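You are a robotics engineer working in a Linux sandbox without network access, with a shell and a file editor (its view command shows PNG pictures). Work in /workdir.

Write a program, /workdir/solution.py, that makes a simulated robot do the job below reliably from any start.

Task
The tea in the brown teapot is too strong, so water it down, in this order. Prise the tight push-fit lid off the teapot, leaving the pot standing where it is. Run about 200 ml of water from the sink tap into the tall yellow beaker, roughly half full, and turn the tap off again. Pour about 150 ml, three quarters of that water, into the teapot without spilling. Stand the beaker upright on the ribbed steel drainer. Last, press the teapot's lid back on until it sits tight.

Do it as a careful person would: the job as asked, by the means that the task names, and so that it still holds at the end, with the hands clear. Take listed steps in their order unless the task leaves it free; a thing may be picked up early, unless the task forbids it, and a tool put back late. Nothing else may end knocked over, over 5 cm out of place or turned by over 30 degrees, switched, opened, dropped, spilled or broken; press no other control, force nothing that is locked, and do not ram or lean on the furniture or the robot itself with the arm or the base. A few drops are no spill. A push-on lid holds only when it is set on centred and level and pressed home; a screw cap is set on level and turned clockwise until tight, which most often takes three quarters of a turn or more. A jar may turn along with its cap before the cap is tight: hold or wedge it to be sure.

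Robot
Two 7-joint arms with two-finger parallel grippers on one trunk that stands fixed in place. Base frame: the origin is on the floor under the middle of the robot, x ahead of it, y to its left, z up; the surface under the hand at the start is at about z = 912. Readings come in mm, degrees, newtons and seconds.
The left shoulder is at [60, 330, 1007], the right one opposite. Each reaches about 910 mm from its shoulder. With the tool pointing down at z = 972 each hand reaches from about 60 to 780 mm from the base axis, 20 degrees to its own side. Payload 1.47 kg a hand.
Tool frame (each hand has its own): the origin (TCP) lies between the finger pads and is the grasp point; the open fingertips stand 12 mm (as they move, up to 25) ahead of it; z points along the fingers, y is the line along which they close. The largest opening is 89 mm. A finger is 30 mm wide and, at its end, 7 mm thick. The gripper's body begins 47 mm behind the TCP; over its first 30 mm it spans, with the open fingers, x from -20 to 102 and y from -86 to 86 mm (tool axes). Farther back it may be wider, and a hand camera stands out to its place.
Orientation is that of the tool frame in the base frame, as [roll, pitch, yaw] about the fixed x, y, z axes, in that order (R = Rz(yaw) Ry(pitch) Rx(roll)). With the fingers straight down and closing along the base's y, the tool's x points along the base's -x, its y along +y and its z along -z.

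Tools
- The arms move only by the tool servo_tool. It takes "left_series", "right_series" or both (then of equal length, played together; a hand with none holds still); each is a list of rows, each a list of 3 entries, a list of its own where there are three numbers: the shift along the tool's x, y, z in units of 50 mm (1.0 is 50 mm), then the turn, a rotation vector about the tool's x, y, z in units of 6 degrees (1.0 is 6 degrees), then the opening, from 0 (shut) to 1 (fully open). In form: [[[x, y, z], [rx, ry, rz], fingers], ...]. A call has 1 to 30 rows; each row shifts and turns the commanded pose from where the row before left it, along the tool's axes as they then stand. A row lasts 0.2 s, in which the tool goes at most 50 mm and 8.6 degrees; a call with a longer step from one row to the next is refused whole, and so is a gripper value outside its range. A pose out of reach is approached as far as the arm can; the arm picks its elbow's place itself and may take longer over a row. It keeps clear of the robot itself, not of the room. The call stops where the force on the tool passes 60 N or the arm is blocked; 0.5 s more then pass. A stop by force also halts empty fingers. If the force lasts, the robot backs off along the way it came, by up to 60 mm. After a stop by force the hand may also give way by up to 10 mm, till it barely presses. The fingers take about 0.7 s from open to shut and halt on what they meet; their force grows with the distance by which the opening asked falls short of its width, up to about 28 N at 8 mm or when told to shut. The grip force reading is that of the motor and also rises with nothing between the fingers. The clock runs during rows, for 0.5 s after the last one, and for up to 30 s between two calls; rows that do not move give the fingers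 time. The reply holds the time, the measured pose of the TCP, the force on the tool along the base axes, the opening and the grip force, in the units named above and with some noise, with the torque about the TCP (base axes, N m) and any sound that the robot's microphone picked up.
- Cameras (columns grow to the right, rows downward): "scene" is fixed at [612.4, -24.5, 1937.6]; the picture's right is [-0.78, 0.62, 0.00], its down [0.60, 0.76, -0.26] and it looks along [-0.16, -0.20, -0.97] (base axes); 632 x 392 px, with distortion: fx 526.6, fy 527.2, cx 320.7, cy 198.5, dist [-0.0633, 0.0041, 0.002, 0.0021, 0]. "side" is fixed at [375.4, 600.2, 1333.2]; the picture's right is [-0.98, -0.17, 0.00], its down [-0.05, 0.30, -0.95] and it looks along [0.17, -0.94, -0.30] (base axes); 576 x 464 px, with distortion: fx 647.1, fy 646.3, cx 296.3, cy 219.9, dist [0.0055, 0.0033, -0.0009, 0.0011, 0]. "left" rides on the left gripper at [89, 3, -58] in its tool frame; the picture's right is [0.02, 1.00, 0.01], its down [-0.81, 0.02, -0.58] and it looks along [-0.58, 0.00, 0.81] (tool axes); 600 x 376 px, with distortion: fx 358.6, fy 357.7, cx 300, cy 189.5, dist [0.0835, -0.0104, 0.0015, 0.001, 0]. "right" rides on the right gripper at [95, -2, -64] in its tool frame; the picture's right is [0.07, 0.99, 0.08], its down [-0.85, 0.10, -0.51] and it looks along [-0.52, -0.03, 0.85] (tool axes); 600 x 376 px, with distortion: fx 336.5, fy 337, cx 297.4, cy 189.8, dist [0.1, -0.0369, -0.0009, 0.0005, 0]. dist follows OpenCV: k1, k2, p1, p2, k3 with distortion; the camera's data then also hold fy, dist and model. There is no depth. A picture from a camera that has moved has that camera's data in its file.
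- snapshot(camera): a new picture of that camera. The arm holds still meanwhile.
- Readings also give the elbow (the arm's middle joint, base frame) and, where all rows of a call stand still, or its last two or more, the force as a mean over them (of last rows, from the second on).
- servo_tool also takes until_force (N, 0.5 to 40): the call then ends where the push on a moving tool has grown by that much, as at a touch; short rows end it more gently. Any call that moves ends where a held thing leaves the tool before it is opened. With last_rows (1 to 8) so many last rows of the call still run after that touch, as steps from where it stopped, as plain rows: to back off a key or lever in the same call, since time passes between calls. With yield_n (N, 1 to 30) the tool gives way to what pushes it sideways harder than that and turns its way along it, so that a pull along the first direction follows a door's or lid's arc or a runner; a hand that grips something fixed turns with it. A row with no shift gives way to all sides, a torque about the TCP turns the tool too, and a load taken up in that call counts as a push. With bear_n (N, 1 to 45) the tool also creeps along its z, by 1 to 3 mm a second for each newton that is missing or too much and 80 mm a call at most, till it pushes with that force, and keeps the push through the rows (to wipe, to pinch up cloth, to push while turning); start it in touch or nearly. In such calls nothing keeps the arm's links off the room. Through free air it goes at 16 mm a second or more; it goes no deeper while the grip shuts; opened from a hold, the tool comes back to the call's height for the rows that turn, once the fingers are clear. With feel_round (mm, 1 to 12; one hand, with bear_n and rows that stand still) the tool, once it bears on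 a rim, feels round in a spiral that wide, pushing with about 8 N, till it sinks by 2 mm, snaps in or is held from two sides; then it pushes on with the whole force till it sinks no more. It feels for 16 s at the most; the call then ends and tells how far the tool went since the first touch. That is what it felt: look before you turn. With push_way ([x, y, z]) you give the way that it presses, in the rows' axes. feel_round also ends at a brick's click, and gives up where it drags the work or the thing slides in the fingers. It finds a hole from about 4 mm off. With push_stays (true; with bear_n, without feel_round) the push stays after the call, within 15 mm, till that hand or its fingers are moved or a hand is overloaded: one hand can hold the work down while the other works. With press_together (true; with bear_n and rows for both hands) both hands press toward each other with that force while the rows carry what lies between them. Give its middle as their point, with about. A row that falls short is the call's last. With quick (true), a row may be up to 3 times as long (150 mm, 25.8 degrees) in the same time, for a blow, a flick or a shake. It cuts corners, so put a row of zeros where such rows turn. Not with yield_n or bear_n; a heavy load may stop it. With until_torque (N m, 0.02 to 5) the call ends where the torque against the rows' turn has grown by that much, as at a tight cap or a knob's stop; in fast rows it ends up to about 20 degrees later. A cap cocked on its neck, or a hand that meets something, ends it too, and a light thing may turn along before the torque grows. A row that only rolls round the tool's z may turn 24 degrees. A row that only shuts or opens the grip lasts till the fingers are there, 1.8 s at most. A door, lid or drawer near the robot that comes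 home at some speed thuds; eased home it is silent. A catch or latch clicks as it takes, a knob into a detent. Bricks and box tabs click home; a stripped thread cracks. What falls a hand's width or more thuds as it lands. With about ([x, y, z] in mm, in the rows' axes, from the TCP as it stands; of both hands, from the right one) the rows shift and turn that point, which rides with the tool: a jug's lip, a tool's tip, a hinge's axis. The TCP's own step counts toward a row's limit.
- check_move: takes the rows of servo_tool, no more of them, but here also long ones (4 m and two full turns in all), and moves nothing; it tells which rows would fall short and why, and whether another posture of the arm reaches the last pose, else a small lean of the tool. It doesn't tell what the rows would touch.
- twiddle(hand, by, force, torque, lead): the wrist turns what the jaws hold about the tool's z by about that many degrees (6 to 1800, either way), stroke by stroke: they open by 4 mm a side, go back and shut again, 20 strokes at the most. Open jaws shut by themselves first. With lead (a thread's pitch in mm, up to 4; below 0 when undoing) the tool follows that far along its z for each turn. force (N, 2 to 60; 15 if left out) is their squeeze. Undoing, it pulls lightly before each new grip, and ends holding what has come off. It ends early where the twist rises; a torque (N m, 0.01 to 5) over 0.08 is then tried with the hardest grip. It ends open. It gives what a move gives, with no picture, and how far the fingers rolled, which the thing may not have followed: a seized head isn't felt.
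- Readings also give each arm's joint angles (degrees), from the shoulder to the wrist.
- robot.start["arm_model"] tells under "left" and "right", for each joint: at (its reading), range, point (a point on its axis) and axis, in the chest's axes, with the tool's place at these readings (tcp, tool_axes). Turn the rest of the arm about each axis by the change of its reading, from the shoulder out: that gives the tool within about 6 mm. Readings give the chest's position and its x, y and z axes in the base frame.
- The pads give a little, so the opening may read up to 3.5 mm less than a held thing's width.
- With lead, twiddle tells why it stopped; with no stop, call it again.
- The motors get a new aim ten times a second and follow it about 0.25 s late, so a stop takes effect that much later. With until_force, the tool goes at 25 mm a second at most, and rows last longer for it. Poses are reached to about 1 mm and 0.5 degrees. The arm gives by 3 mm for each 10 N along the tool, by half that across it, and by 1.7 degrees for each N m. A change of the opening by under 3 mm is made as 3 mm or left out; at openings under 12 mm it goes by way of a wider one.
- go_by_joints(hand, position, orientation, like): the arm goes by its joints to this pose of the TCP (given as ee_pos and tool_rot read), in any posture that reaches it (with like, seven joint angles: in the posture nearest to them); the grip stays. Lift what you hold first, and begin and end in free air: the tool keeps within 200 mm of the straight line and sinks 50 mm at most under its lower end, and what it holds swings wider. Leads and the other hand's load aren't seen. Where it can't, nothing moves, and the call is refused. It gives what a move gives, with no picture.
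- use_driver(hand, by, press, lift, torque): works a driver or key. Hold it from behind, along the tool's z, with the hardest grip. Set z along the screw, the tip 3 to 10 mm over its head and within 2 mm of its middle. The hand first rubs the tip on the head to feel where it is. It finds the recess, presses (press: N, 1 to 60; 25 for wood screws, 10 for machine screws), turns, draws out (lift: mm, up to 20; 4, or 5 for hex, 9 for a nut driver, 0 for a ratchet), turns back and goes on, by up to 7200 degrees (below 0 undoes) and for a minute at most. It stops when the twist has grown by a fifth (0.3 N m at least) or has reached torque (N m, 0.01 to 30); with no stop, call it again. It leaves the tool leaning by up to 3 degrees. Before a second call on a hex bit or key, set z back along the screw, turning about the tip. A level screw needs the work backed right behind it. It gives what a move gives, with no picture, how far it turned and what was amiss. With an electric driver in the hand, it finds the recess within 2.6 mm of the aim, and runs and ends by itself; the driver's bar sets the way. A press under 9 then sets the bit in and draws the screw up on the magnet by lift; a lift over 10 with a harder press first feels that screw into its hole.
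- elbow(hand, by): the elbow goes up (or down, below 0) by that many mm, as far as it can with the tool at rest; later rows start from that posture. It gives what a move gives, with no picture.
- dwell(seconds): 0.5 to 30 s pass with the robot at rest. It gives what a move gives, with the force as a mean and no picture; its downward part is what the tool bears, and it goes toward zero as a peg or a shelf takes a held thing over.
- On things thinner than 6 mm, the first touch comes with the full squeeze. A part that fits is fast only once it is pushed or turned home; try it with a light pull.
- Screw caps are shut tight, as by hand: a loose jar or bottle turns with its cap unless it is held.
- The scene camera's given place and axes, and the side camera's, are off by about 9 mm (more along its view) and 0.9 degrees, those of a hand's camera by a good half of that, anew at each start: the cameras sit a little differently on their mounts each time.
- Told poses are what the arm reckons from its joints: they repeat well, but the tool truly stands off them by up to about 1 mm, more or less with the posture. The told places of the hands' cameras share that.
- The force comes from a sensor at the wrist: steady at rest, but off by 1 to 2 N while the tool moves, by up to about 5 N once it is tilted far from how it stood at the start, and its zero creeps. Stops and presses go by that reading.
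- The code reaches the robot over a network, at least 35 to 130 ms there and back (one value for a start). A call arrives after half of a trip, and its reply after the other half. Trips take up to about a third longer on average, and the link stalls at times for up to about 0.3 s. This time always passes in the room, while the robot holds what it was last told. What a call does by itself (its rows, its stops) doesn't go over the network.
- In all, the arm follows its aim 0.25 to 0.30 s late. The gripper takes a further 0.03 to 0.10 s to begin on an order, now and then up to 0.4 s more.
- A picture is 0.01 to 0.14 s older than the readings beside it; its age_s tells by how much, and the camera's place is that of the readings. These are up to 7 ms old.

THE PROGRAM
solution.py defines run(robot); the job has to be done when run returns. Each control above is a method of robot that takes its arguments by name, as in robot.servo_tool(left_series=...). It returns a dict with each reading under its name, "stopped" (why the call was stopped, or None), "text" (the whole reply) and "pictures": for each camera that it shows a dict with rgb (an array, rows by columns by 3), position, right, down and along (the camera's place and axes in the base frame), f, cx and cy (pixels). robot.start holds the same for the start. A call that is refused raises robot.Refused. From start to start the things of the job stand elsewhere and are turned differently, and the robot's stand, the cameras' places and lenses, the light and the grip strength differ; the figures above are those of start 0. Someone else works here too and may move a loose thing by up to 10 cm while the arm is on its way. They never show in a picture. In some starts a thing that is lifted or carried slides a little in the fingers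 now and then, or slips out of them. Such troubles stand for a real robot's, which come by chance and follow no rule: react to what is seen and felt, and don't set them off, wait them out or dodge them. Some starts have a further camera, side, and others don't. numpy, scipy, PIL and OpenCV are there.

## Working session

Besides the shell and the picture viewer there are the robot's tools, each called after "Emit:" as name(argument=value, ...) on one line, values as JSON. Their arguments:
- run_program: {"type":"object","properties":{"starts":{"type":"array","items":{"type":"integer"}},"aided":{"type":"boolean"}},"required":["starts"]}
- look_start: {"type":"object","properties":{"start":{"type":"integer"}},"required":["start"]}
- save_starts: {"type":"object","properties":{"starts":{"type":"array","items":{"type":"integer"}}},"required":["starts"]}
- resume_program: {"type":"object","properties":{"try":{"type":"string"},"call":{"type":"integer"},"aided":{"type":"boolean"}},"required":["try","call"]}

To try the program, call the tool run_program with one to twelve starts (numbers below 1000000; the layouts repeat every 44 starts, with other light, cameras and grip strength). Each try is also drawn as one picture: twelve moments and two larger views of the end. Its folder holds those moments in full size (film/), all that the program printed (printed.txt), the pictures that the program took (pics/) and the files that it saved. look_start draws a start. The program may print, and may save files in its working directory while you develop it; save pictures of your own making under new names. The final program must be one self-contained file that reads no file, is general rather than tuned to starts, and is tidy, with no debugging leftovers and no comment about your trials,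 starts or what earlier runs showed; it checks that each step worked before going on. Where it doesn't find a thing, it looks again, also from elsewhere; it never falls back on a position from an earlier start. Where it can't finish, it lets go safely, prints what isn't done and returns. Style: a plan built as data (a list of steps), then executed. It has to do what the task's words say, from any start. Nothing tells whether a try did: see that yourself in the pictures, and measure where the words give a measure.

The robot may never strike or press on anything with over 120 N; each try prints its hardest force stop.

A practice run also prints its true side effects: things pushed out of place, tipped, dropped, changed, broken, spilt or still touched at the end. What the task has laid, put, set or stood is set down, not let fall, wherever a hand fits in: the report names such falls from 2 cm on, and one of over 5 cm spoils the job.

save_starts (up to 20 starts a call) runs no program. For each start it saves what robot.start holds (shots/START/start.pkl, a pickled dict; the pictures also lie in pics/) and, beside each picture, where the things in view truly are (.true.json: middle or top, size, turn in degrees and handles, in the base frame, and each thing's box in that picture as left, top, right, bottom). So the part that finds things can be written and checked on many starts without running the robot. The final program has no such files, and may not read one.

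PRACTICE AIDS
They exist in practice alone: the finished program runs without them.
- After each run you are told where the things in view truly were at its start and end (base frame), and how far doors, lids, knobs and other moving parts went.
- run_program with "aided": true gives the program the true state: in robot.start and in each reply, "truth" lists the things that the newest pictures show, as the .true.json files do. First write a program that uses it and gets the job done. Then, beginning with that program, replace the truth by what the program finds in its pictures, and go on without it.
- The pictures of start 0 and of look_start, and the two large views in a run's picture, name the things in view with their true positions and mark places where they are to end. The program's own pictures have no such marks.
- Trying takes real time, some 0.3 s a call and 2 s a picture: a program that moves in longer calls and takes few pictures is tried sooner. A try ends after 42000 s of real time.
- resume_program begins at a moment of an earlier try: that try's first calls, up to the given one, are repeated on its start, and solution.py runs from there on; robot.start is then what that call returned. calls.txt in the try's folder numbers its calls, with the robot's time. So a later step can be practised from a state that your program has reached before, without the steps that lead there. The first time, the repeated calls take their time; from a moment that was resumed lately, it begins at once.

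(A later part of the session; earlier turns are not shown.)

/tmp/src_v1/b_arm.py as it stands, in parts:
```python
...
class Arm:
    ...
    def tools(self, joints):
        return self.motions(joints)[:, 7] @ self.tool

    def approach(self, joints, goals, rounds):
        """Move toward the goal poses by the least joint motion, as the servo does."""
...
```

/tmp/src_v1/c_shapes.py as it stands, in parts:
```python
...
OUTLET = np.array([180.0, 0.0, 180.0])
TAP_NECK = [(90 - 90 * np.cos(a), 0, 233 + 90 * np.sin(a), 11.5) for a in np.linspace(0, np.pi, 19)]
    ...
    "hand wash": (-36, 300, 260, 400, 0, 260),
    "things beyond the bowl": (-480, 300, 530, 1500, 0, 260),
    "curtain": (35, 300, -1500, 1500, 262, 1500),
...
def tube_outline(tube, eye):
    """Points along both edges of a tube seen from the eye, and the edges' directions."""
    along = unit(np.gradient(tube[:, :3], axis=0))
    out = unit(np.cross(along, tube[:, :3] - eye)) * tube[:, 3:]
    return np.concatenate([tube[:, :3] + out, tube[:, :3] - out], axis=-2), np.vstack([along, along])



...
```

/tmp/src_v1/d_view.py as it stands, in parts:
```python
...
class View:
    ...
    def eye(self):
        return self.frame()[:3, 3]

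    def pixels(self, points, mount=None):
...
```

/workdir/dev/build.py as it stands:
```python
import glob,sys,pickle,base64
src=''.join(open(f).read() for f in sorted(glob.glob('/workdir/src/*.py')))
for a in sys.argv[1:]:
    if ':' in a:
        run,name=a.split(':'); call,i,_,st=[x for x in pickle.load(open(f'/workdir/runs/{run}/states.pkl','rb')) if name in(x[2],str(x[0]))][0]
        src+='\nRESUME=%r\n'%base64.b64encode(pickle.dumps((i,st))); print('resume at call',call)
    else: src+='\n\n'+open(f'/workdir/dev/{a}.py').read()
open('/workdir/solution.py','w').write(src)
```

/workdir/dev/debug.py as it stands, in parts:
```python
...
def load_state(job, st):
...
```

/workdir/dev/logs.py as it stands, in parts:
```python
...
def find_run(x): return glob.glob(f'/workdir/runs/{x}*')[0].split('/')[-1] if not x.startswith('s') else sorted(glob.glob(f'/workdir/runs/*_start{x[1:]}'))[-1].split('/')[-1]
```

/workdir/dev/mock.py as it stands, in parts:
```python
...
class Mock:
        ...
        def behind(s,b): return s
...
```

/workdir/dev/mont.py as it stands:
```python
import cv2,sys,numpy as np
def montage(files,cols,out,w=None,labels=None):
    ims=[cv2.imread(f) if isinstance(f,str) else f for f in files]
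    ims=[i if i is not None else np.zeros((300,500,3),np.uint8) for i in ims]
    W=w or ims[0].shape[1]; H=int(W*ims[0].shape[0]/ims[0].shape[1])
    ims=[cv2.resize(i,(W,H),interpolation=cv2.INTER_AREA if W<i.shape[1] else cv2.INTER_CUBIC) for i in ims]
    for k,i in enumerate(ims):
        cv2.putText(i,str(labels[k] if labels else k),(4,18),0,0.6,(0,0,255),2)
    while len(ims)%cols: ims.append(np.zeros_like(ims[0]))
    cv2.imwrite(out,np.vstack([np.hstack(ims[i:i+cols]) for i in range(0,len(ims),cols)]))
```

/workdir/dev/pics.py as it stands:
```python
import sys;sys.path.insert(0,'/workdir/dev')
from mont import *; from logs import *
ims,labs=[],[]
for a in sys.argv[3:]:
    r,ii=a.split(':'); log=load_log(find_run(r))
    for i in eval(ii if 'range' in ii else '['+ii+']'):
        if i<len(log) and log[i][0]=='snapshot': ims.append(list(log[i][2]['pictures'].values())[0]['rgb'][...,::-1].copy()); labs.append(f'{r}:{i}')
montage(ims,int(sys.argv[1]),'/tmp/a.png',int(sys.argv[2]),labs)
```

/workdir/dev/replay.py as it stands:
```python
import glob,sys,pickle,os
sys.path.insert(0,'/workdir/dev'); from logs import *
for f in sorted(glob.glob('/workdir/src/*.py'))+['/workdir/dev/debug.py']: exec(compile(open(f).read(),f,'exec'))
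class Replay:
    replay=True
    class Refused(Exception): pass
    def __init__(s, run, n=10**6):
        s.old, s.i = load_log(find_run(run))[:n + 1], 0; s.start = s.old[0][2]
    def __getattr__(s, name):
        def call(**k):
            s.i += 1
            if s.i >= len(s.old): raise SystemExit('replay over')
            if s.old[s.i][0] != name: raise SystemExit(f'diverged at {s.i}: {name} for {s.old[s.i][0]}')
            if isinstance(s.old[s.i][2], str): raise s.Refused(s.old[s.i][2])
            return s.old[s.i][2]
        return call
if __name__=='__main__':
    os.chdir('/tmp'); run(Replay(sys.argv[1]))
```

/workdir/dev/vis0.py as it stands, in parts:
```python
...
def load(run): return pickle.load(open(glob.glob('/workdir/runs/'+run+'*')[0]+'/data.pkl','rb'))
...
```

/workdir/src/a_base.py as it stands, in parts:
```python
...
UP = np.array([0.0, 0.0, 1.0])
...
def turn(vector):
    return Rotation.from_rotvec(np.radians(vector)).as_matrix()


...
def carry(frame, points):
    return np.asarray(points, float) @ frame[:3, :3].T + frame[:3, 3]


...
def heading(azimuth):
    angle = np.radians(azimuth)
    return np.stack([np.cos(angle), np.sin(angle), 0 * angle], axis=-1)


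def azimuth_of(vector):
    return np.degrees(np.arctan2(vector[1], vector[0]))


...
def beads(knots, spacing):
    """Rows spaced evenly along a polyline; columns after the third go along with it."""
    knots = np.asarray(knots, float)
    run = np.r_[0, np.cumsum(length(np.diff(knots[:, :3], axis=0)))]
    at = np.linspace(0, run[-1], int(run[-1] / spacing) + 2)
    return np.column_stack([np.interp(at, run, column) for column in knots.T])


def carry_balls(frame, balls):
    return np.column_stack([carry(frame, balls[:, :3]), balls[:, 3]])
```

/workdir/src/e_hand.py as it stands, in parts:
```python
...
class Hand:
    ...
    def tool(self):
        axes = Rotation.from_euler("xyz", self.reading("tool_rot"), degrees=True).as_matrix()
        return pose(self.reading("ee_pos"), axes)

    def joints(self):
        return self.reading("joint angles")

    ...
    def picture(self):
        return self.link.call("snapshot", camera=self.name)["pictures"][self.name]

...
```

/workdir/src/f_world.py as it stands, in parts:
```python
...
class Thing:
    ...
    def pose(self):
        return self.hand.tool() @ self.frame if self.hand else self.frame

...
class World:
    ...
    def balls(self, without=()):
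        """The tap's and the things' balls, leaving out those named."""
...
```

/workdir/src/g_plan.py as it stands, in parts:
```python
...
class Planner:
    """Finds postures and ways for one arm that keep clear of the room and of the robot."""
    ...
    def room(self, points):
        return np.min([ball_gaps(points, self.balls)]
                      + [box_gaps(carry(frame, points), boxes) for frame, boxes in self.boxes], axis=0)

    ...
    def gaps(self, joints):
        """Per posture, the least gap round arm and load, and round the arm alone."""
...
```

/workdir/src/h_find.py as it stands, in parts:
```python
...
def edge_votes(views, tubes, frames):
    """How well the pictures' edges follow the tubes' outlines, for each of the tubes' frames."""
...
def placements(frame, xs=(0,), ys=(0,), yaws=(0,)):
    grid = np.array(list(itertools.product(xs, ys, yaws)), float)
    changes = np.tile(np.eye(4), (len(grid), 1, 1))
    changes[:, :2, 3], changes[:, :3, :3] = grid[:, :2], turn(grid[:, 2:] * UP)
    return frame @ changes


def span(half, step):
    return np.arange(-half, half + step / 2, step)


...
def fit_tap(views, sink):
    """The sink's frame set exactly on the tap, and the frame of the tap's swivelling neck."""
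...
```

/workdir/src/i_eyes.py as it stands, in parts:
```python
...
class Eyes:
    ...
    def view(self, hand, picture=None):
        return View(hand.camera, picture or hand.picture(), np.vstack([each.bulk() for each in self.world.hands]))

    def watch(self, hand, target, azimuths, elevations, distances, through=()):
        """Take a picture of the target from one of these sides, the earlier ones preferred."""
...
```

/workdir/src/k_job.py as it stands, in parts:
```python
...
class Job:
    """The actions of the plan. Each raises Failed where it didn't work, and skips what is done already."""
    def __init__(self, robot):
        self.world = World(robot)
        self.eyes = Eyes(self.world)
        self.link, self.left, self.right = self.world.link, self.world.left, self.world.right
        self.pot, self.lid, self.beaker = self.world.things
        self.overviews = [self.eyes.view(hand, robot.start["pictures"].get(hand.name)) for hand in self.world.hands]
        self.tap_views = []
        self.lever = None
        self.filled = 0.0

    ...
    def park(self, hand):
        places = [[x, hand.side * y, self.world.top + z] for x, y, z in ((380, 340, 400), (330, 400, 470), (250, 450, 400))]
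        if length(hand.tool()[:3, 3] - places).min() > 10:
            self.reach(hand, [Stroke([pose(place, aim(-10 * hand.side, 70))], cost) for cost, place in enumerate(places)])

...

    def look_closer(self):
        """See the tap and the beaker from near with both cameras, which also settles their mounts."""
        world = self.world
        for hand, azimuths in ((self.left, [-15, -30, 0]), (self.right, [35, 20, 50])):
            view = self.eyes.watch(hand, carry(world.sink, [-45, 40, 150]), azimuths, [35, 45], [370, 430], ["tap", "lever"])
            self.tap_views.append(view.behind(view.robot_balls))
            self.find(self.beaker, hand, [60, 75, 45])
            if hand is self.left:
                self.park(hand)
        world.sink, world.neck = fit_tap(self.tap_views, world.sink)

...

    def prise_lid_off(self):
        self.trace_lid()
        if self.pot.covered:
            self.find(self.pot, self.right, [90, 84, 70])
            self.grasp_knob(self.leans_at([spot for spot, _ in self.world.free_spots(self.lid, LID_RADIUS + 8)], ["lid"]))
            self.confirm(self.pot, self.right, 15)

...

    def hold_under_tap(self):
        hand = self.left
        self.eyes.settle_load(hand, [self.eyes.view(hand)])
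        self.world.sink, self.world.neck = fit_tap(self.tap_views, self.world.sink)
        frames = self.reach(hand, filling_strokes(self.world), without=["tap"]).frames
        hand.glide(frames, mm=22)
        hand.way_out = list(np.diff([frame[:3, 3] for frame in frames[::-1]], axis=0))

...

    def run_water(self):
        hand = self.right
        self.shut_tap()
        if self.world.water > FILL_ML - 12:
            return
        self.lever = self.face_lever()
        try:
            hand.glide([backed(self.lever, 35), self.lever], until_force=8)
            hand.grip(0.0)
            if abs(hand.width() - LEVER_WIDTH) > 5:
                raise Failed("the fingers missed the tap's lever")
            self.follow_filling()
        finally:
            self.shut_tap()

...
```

```bash
cd /workdir && cat > dev/t_gap.py <<'EOF'
import sys; sys.path.insert(0,'/workdir/dev')
from replay import *
r,i=sys.argv[1],int(sys.argv[2])
rp=Replay(r); job=Job(rp); sts=pickle.load(open(f'/workdir/runs/{find_run(r)}/states.pkl','rb'))
load_state(job,[s for s in sts if s[0]<i][-1][3]); w=job.world
for n,k,rep,_ in rp.old[:i]:
    if not isinstance(rep,str): job.link.readings.update(rep)
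n,k,rep,_=rp.old[i]; h=job.left if k.get('hand')=='left' or 'left_series' in k else job.right
P=Planner(w,h); q=h.joints()[None]; T=h.tool(); print('sink',w.sink[:3,3],azimuth_of(w.sink[:3,0]),'neck',azimuth_of(w.neck[:3,0]),'outlet',carry(w.neck,OUTLET))
print([t for t in rp.old[0][2]['truth'] if 'spout' in t['name']][:1])
qs=[]
if n=='servo_tool':
    for row in k[h.name+'_series']:
        T=T@pose(np.array(row[0])*50,turn(np.array(row[1])*6)); q,_=h.arm.approach(q,T[None],4); qs.append(q)
else: qs=np.linspace(q,np.array(k['like'])[None],10)
for q in qs:
    c,rad=h.arm.balls(q,P.hand_balls); g=(P.room(c)-rad-P.margins)[0]; j=g.argmin()
    print(h.arm.tools(q)[0,:3,3],P.gaps(q).ravel(),j-len(h.arm.link_balls),c[0,j],'sink',carry(np.linalg.inv(w.sink),h.arm.tools(q)[0,:3,3]))
EOF
python dev/t_gap.py s9 96; python dev/t_gap.py s36 136; python dev/pics.py 2 700 s9:60,93 s36:6,2
```

```text
sink [855.9  23.  902.4] -0.19999999999999987 neck 116.80000000000001 outlet [ 775.2  183.7 1082.4]
[{'name': 'sink tap spout', 'centre': [810.0, 83.0, 1156.0], 'handles': [[746.0, 168.0, 1115.0]], 'moves': 'turns', 'axis': [0.0, 0.0, 1.0], 'pivot': [854.0, 24.0, 997.0], 'now': -52.0, 'shut_open': [0.0, 60.0]}]
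[ 708.6  206.8 1130.2] [23.9 27.5] 27 [ 709.1  206.4 1141.7] sink [-147.9  183.2  227.8]
[ 707.7  185.3 1130.2] [20.2 25.5] 42 [ 735.2  185.5 1167.8] sink [-148.7  161.8  227.9]
[ 706.8  163.9 1130.3] [18.4 18.4] 1 [ 737.7  188.8 1135.4] sink [-149.6  140.3  227.9]
[ 705.9  142.4 1130.4] [22.4 22.4] 1 [ 736.6  167.6 1135.5] sink [-150.4  118.9  228. ]
[ 705.   121.  1130.4] [27.4 27.4] 1 [ 735.5  146.3 1135.6] sink [-151.2   97.5  228.1]
[ 704.1   99.5 1130.5] [27.5 27.5] 9 [ 706.3  153.3 1137.9] sink [-152.1   76.   228.1]
[ 703.1   78.1 1130.6] [27.6 27.6] 9 [ 705.   131.8 1137.9] sink [-152.9   54.6  228.2]
[ 702.2   56.7 1130.6] [27.6 27.6] 11 [ 689.1  143.6 1146.1] sink [-153.7   33.1  228.3]
[ 701.3   35.2 1130.7] [27.6 27.6] 11 [ 687.6  122.1 1146.1] sink [-154.6   11.7  228.3]
[ 700.4   13.8 1130.8] [27.6 27.6] 31 [ 705.8   -6.9 1071.3] sink [-155.4   -9.8  228.4]
[ 699.5   -7.7 1130.8] [27.6 27.6] 30 [ 689.1  -25.8 1071.4] sink [-156.2  -31.2  228.5]
[ 698.6  -29.1 1130.9] [27.6 27.6] 31 [ 704.3  -49.7 1071.5] sink [-157.1  -52.7  228.5]
[ 697.7  -50.5 1131. ] [27.6 27.6] 31 [ 703.5  -71.1 1071.5] sink [-157.9  -74.1  228.6]
[ 696.8  -72.  1131. ] [27.6 27.6] 31 [ 702.7  -92.5 1071.6] sink [-158.7  -95.6  228.7]
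sink [ 801.8 -101.3  916.2] -6.4 neck 122.1 outlet [ 704.7   51.9 1096.2]
[]
[ 635.5  413.5 1536.6] [27.5 27.5] -22 [ 126.9  317.7 1007. ] sink [-222.6  493.1  620.3]
[ 626.1  470.9 1526.5] [27.5 27.5] -22 [ 126.3  314.9 1007. ] sink [-238.4  549.   610.3]
[ 617.7  522.7 1510.8] [27.5 27.5] -22 [ 125.6  312.1 1007. ] sink [-252.5  599.6  594.5]
[ 610.5  569.  1491. ] [27.5 27.5] -22 [ 124.8  309.3 1007. ] sink [-264.9  644.8  574.8]
[ 604.4  609.7 1468.7] [27.5 27.5] -22 [ 123.8  306.6 1007. ] sink [-275.4  684.6  552.5]
[ 599.5  645.3 1445.2] [27.5 27.5] -22 [ 122.8  303.9 1007. ] sink [-284.3  719.4  528.9]
[ 595.6  676.2 1421.4] [27.5 27.5] -22 [ 121.6  301.3 1007. ] sink [-291.6  749.7  505.2]
[ 592.6  703.1 1398.4] [27.5 27.5] -22 [ 120.4  298.7 1007. ] sink [-297.6  776.   482.2]
[ 590.4  726.3 1376.8] [27.5 27.5] -22 [ 119.   296.1 1007. ] sink [-302.4  798.9  460.5]
[ 588.9  746.5 1356.9] [27.5 27.5] -22 [ 117.5  293.7 1007. ] sink [-306.1  818.8  440.7]
```

View /tmp/a.png

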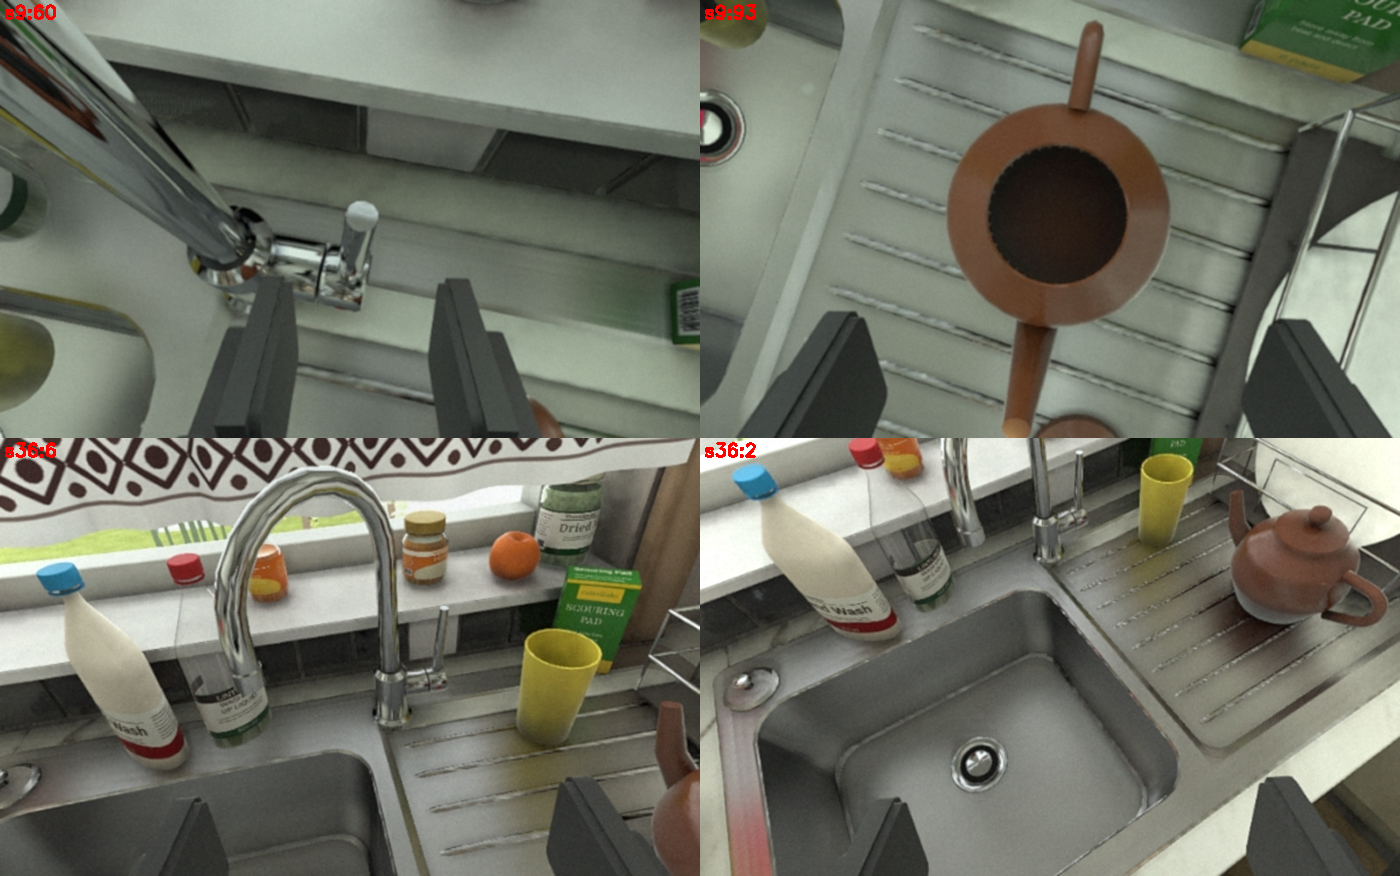

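```bash
cd /workdir && cat > dev/t_neck.py <<'EOF'
import sys; sys.path.insert(0,'/workdir/dev')
from replay import *
from mont import montage
for r in sys.argv[1:]:
    rp=Replay(r); job=Job(rp); sts=pickle.load(open(f'/workdir/runs/{find_run(r)}/states.pkl','rb'))
    tr=[t for n,k,rep,_ in rp.old if not isinstance(rep,str) for t in rep.get('truth') or [] if 'spout' in t['name']][0]
    true=azimuth_of(np.array(tr['handles'][0])-tr['pivot'])
    print(r,'errs',[(s[2][:4],round(azimuth_of(s[3]['world']['neck'][:3,0])-true,1)) for s in sts[1:] if s[2] in('look_closer','prise_lid_off','run_water')][:4],sts[-1][3]['world']['sink'][:2,3]-tr['pivot'][:2])
    if r!=sys.argv[1]: continue
    load_state(job,[s for s in sts if s[2]=='run_water'][0][3]); w=job.world
    neck=pose(w.sink[:3,3],turn(UP*true)); ims=[]
    for v in job.tap_views:
        print(100*edge_votes([v],[beads(TAP_NECK,4)],placements(neck,yaws=span(14,1))))
        im=v.picture['rgb'][...,::-1].copy(); im[v.open<.5]//=2
        for fr,c in((neck,(0,255,0)),(w.neck,(0,0,255))):
            for p in v.pixels(tube_outline(carry_balls(fr,beads(TAP_NECK,8)),v.eye())[0]): cv2.circle(im,tuple(p.round().astype(int)),0,c,-1)
        ims.append(im)
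    montage(ims,2,'/tmp/a.png',900)
EOF
python dev/t_neck.py s9 s1 s3 s4 s5 s6 s7 s8 s10 s11 s12 s13 s36 s39 | sed 's/np.float64//g'; grep -h -o "spout middle[^;]*" -r shots/*/pics/*.true.json | head -1; python - <<'EOF'
import json,glob,collections
print(collections.Counter((t['name'],t.get('now')) for f in glob.glob('/workdir/shots/*/pics/*.true.json') for t in (lambda j:j if isinstance(j,list) else j.get('things',[]))(json.load(open(f))) if 'tap' in t['name']))
EOF
```

```text
s9 errs [('look', (-5.1)), ('pris', (-9.6)), ('run_', (-10.1))] [ 1.9 -1. ]
[17.7 21.7 22.9 25.  25.8 21.8 22.9 17.4 19.6 23.1 21.  19.2 25.2 23.3 28.2 22.  20.4 20.3 19.  19.4 20.4 16.7 20.5 14.1  6.3  2.6  1.1 -1.  -1.8]
[32.7 30.1 30.5 32.8 33.3 31.6 28.1 28.3 25.9 24.  21.5 20.2 18.6 16.  18.6 20.2 18.2 17.  17.  17.3 18.6 17.6 15.9 13.7 10.7 14.5 14.3 15.8 17.5]
s1 errs [('look', (-1.6)), ('pris', (3.9)), ('pris', (3.9)), ('run_', (1.4))] [ 1.3 -0. ]
s3 errs [('look', (-1.2)), ('pris', (-3.2)), ('run_', (-0.2))] [ 0.7 -1.2]
s4 errs [('look', (-0.7)), ('pris', (-2.2)), ('run_', (-0.7))] [-5.6 -2.1]
s5 errs [('look', (0.6)), ('pris', (-0.4)), ('pris', (-0.4)), ('run_', (-0.4))] [-0.3 -1.5]
s6 errs [('look', (-0.7)), ('pris', (-0.2)), ('run_', (-0.2))] [-0.2  0.2]
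s7 errs [('look', (-0.0)), ('pris', (1.0)), ('run_', (0.5))] [1.5 2.5]
s8 errs [('look', (0.8)), ('pris', (2.3)), ('pris', (2.3)), ('pris', (2.3))] [-9.6 -1. ]
s10 errs [('look', (1.7)), ('pris', (0.2)), ('run_', (0.2))] [ 1.8 -0.4]
s11 errs [('look', (0.3)), ('pris', (0.3)), ('run_', (0.3))] [-0.1 -1.1]
s12 errs [('look', (-0.8)), ('pris', (1.2)), ('run_', (0.7))] [-0.2 -0.6]
s13 errs [('look', (1.7)), ('pris', (1.7)), ('run_', (-0.3))] [-1.7 -0.6]
s36 errs [('look', (-0.5)), ('pris', (-5.5)), ('run_', (-0.0))] [ 0.8 -1.3]
s39 errs [('look', (-1.4)), ('pris', (0.1)), ('run_', (0.1))] [-1.4  0.5]
Counter({('sink tap spout', -52.0): 151, ('sink tap lever', 0.0): 15})
```

View /tmp/a.png

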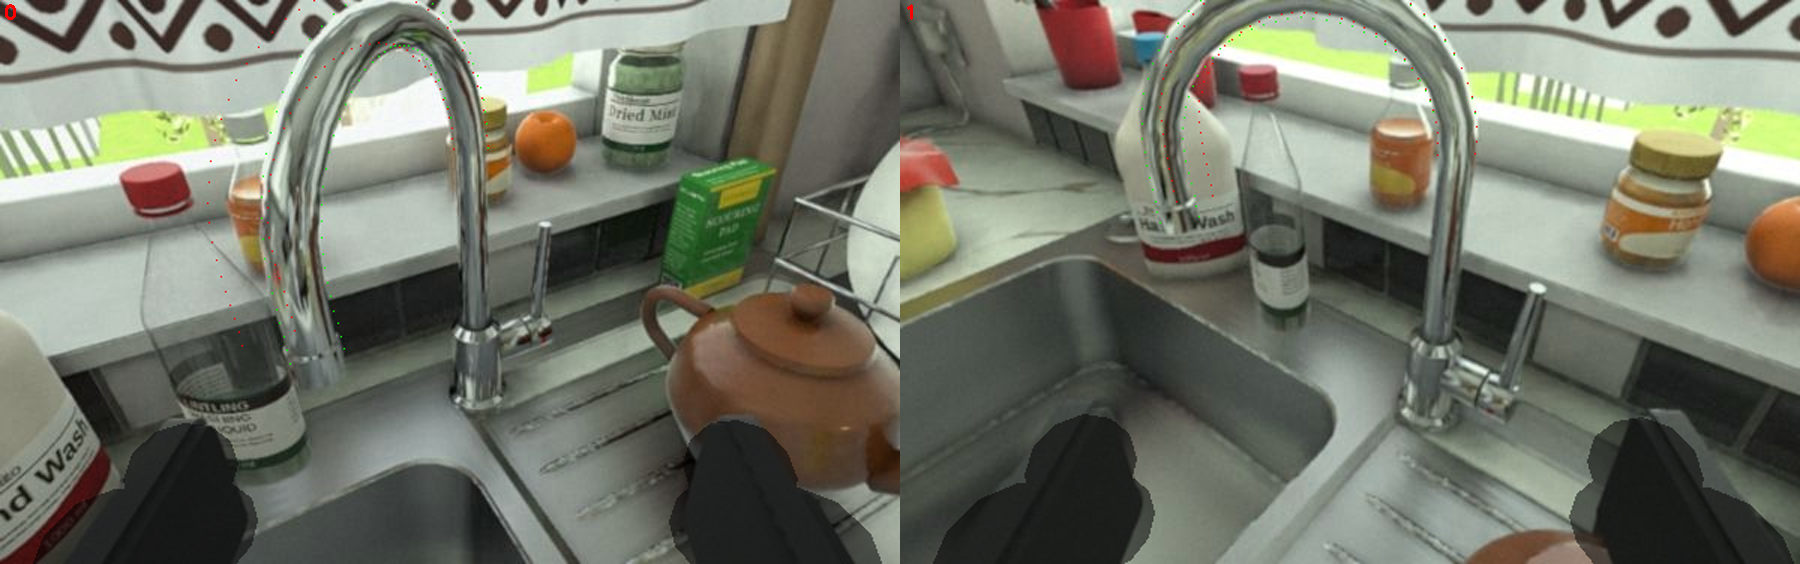

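```bash
cd /workdir && cat > dev/t_neck.py <<'EOF'
import sys; sys.path.insert(0,'/workdir/dev')
from replay import *
for r in sys.argv[1:]:
    rp=Replay(r); job=Job(rp); sts=pickle.load(open(f'/workdir/runs/{find_run(r)}/states.pkl','rb'))
    tr=[t for n,k,rep,_ in rp.old if not isinstance(rep,str) for t in rep.get('truth') or [] if 'spout' in t['name']][0]
    true=azimuth_of(np.array(tr['handles'][0])-tr['pivot'])
    for n,k,rep,w in rp.old[1:10]:
        job.link.readings.update(rep)
        if n=='snapshot' and 'survey' in w: job.overviews.append(job.eyes.view(getattr(job,k['camera']),rep['pictures'][k['camera']]))
    out=[]
    for stage in('look_closer','prise_lid_off','hold_under_tap'):
        st=[s for s in sts if s[2]==stage]
        if not st: continue
        load_state(job,st[0][3]); w=job.world
        ov=[v.behind(v.robot_balls) for v in job.overviews]
        if stage=='hold_under_tap': w.sink,_=fit_tap(job.tap_views,w.sink)
        yaws=span(90,1); fr=placements(pose(w.sink[:3,3],turn(UP*true)),yaws=yaws); N=beads(TAP_NECK,4)
        for views in ([ov+job.tap_views]+([job.tap_views] if job.tap_views else [])):
            V={s:edge_votes(views,[N*[1,1,1,s]],fr) for s in(0.2,0.6,1,1.4,1.8)}
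            a=V[0.2]+V[0.6]+V[1]; b=a+V[1]-V[1.4]-V[1.8]
            out.append([int(yaws[x.argmax()]) for x in (V[1],a,b)]+[round(float(b.max()/b[np.abs(yaws-yaws[b.argmax()])>5].max()),1)])
    print(r,*out)
EOF
python dev/t_neck.py s9 s1 s3 s4 s5 s6 s7 s8 s10 s11 s12 s13 s36 s39 023_start17
```

```text
s9 [-2, -2, -2, 1.7] [0, -1, -1, 1.7] [-11, -1, -1, 1.5] [-11, 0, 0, 1.6] [-10, 0, 0, 1.4]
s1 [81, -1, -1, 1.3] [-2, -2, -2, 1.1] [4, 3, 3, 1.2] [-1, 1, 1, 1.4] [2, 1, 1, 1.3]
s3 [1, 2, 0, 1.5] [0, 0, 0, 1.3] [-3, 0, 0, 1.1] [0, 0, 0, 1.4] [0, 0, 0, 1.2]
s4 [0, 1, 1, 1.5] [-2, -2, -2, 1.7] [-2, -2, -2, 1.5] [-1, -1, -1, 1.8] [-1, -1, -1, 1.5]
s5 [-2, -2, -2, 1.6] [0, 0, 0, 1.8] [0, 0, 0, 1.5] [0, 0, 0, 1.9] [0, -2, 0, 1.6]
s6 [1, 1, 1, 2.0] [0, 0, 0, 1.6] [0, 0, 0, 1.4] [0, 0, 0, 1.7] [0, 0, 0, 1.5]
s7 [-3, -3, -3, 1.5] [0, 1, 0, 1.3] [1, 1, 1, 1.3] [0, 0, 0, 1.4] [0, 0, 0, 1.4]
s8 [0, 0, 0, 1.6] [-2, 1, 1, 1.3] [2, 2, 2, 1.3]
s10 [3, 3, 3, 2.1] [0, 0, 0, 1.6] [0, 0, 0, 1.5] [0, 0, 0, 1.6] [0, 0, 0, 1.5]
s11 [79, 82, 0, 1.2] [0, 3, 0, 1.4] [-1, 3, 1, 1.3] [1, 2, 1, 1.5] [-1, 2, 2, 1.2]
s12 [-2, 0, -2, 1.5] [1, 1, 1, 1.5] [1, 3, 2, 1.3] [1, 1, 1, 1.5] [1, 1, 1, 1.4]
s13 [84, 84, 84, 2.0] [0, 1, 0, 1.4] [1, 1, 1, 1.4] [1, 1, 1, 1.6] [1, 1, 1, 1.5]
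s36 [1, 0, 1, 1.5] [0, 0, 0, 1.4] [0, 0, 0, 1.3] [0, 0, 0, 1.4] [0, 0, 0, 1.3]
s39 [-1, -1, -1, 1.5] [0, 0, 0, 1.5] [0, 1, 0, 1.3] [0, 0, 0, 1.6] [0, 0, 0, 1.3]
023_start17 [72, 72, 3, 1.3] [0, 0, 0, 1.7] [0, 0, 0, 1.6] [0, 0, 0, 1.8] [0, 0, 0, 1.5]
```

```bash
cd /workdir && PYTHONPATH=dev python - <<'EOF'
from mont import *
import glob,json
fs=sorted(glob.glob('/workdir/shots/*/pics/*side.png')); 
A=[(json.load(open(f[:-4]+'.json')),f) for f in fs]
A.sort(key=lambda a:a[0]['along'][1])
sel=[A[0],A[len(A)//4],A[-3],A[-1]]
for a,f in sel: print(f,a['position'],a['along'])
montage([f for a,f in sel],4,'/tmp/a.png',450)
EOF
```

```text
Traceback (most recent call last):
  File "<stdin>", line 1, in <module>
  File "/workdir/dev/mont.py", line 1, in <module>
    import cv2,sys,numpy as np
ModuleNotFoundError: No module named 'cv2'
```

View /tmp/a.png

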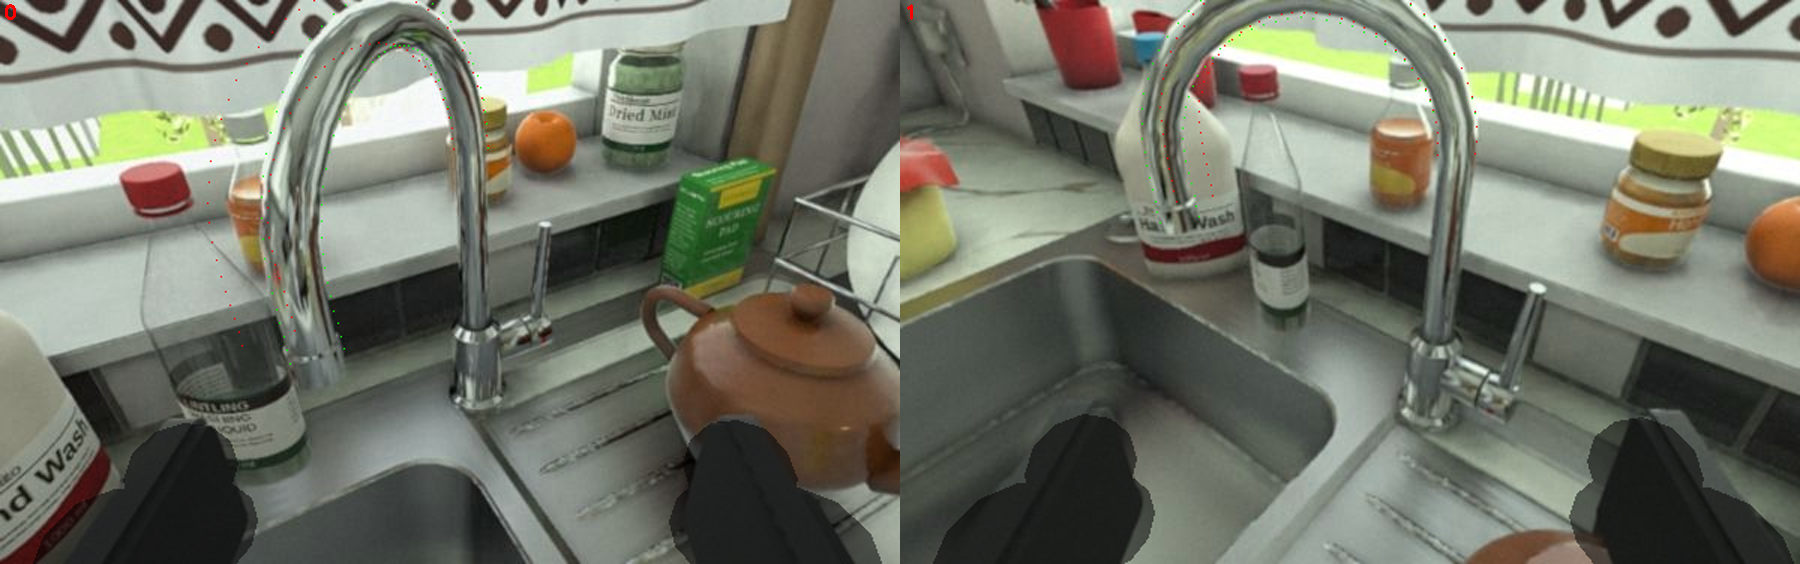

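```bash
cd /workdir && cat > dev/x4.py <<'EOF'
def look_closer(self):
    for hand in (self.left,self.right):
        for az in (35,85,140):
            eye=np.array([380,hand.side*(250 if az<50 else 330),1480.]); t=eye+600*heading(hand.side*az)
            try: self.eyes.watch(hand,t,[hand.side*az],[0,5,10],[600,650,550])
            except Failed as e: print(e)
        self.park(hand)
    raise SystemError
Job.look_closer=look_closer
EOF
sed -i 's/"things beyond the bowl": (-480, 300, 530, 1500, 0, 260)/"things beyond the bowl": (-480, 300, 530, 1500, 0, 1500)/' src/c_shapes.py; python dev/build.py debug x4 028_start36:look_closer
```

```text
resume at call 4
```

Emit:
resume_program(try="028_start36", call=4, aided=true)

```text
start 36: the program ran to its end; ended at 49 s after 25 calls; force stops 0; side effects: none; picture: runs/029_start36/film.png
truly, at the start (base frame, mm): teapot middle [510.0, -299.0, 976.0], turned 174.0 degrees; yellow beaker middle [720.0, -270.0, 978.0], turned 170.0 degrees; sink drainer top [581.0, -266.0, 915.0], turned -96.0 degrees; teapot lid middle [507.0, -299.0, 1051.0], turned 174.0 degrees; dinner plate middle [567.0, -456.0, 1056.0], turned -96.0 degrees; dinner plate middle [563.0, -496.0, 1046.0], turned -96.0 degrees; steel side plate middle [559.0, -535.0, 1035.0], turned -96.0 degrees
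truly, at the end (base frame, mm): teapot middle [510.0, -299.0, 976.0], turned 174.0 degrees; yellow beaker middle [720.0, -270.0, 978.0], turned 170.0 degrees; sink drainer top [581.0, -266.0, 915.0], turned -96.0 degrees; teapot lid middle [507.0, -299.0, 1051.0], turned 174.0 degrees; dinner plate middle [567.0, -456.0, 1056.0], turned -96.0 degrees; dinner plate middle [563.0, -496.0, 1046.0], turned -96.0 degrees; steel side plate middle [559.0, -535.0, 1035.0], turned -96.0 degrees; dinner plate middle [554.0, -582.0, 1055.0], turned -96.0 degrees
truly, parts that move: sink tap spout turns from 0 (shut) to 60 (open) degrees: -52 at the start, -52 to -52 on the way, -52 at the end; sink tap lever turns from 0 (shut) to 40 (open) degrees: 0 at the start, 0 to 0 on the way, 0 at the end
```

```bash
cd /workdir && head -8 runs/029_start36/trace.txt | cut -c1-200; python dev/pics.py 3 600 029:"range(1,60)"
```

```text
== 3 look_closer 10.1 water 0
  #posture 9 [-103.1  -71.2   50.4   82.9   10.6   91.1   51.4] [-82.5, -38.2, 74.0, 81.3, -29.7, 97.3, 79.7]
  #posture 15 [-95.3 -65.6  59.1 114.4 108.4 -43.9 -73.9] [-78.5, -40.2, 65.0, 115.6, 86.0, -70.1, -68.5]
  #posture 21 [-78.5  46.4 113.  121.1 122.8 150.3 -18.4] [-83.4, 39.7, 113.7, 122.4, 133.4, 155.8, -11.7]
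Traceback (most recent call last):
  File "solution.py", line 1901, in run
    try: _run(rec)
         ~~~~^^^^^
```

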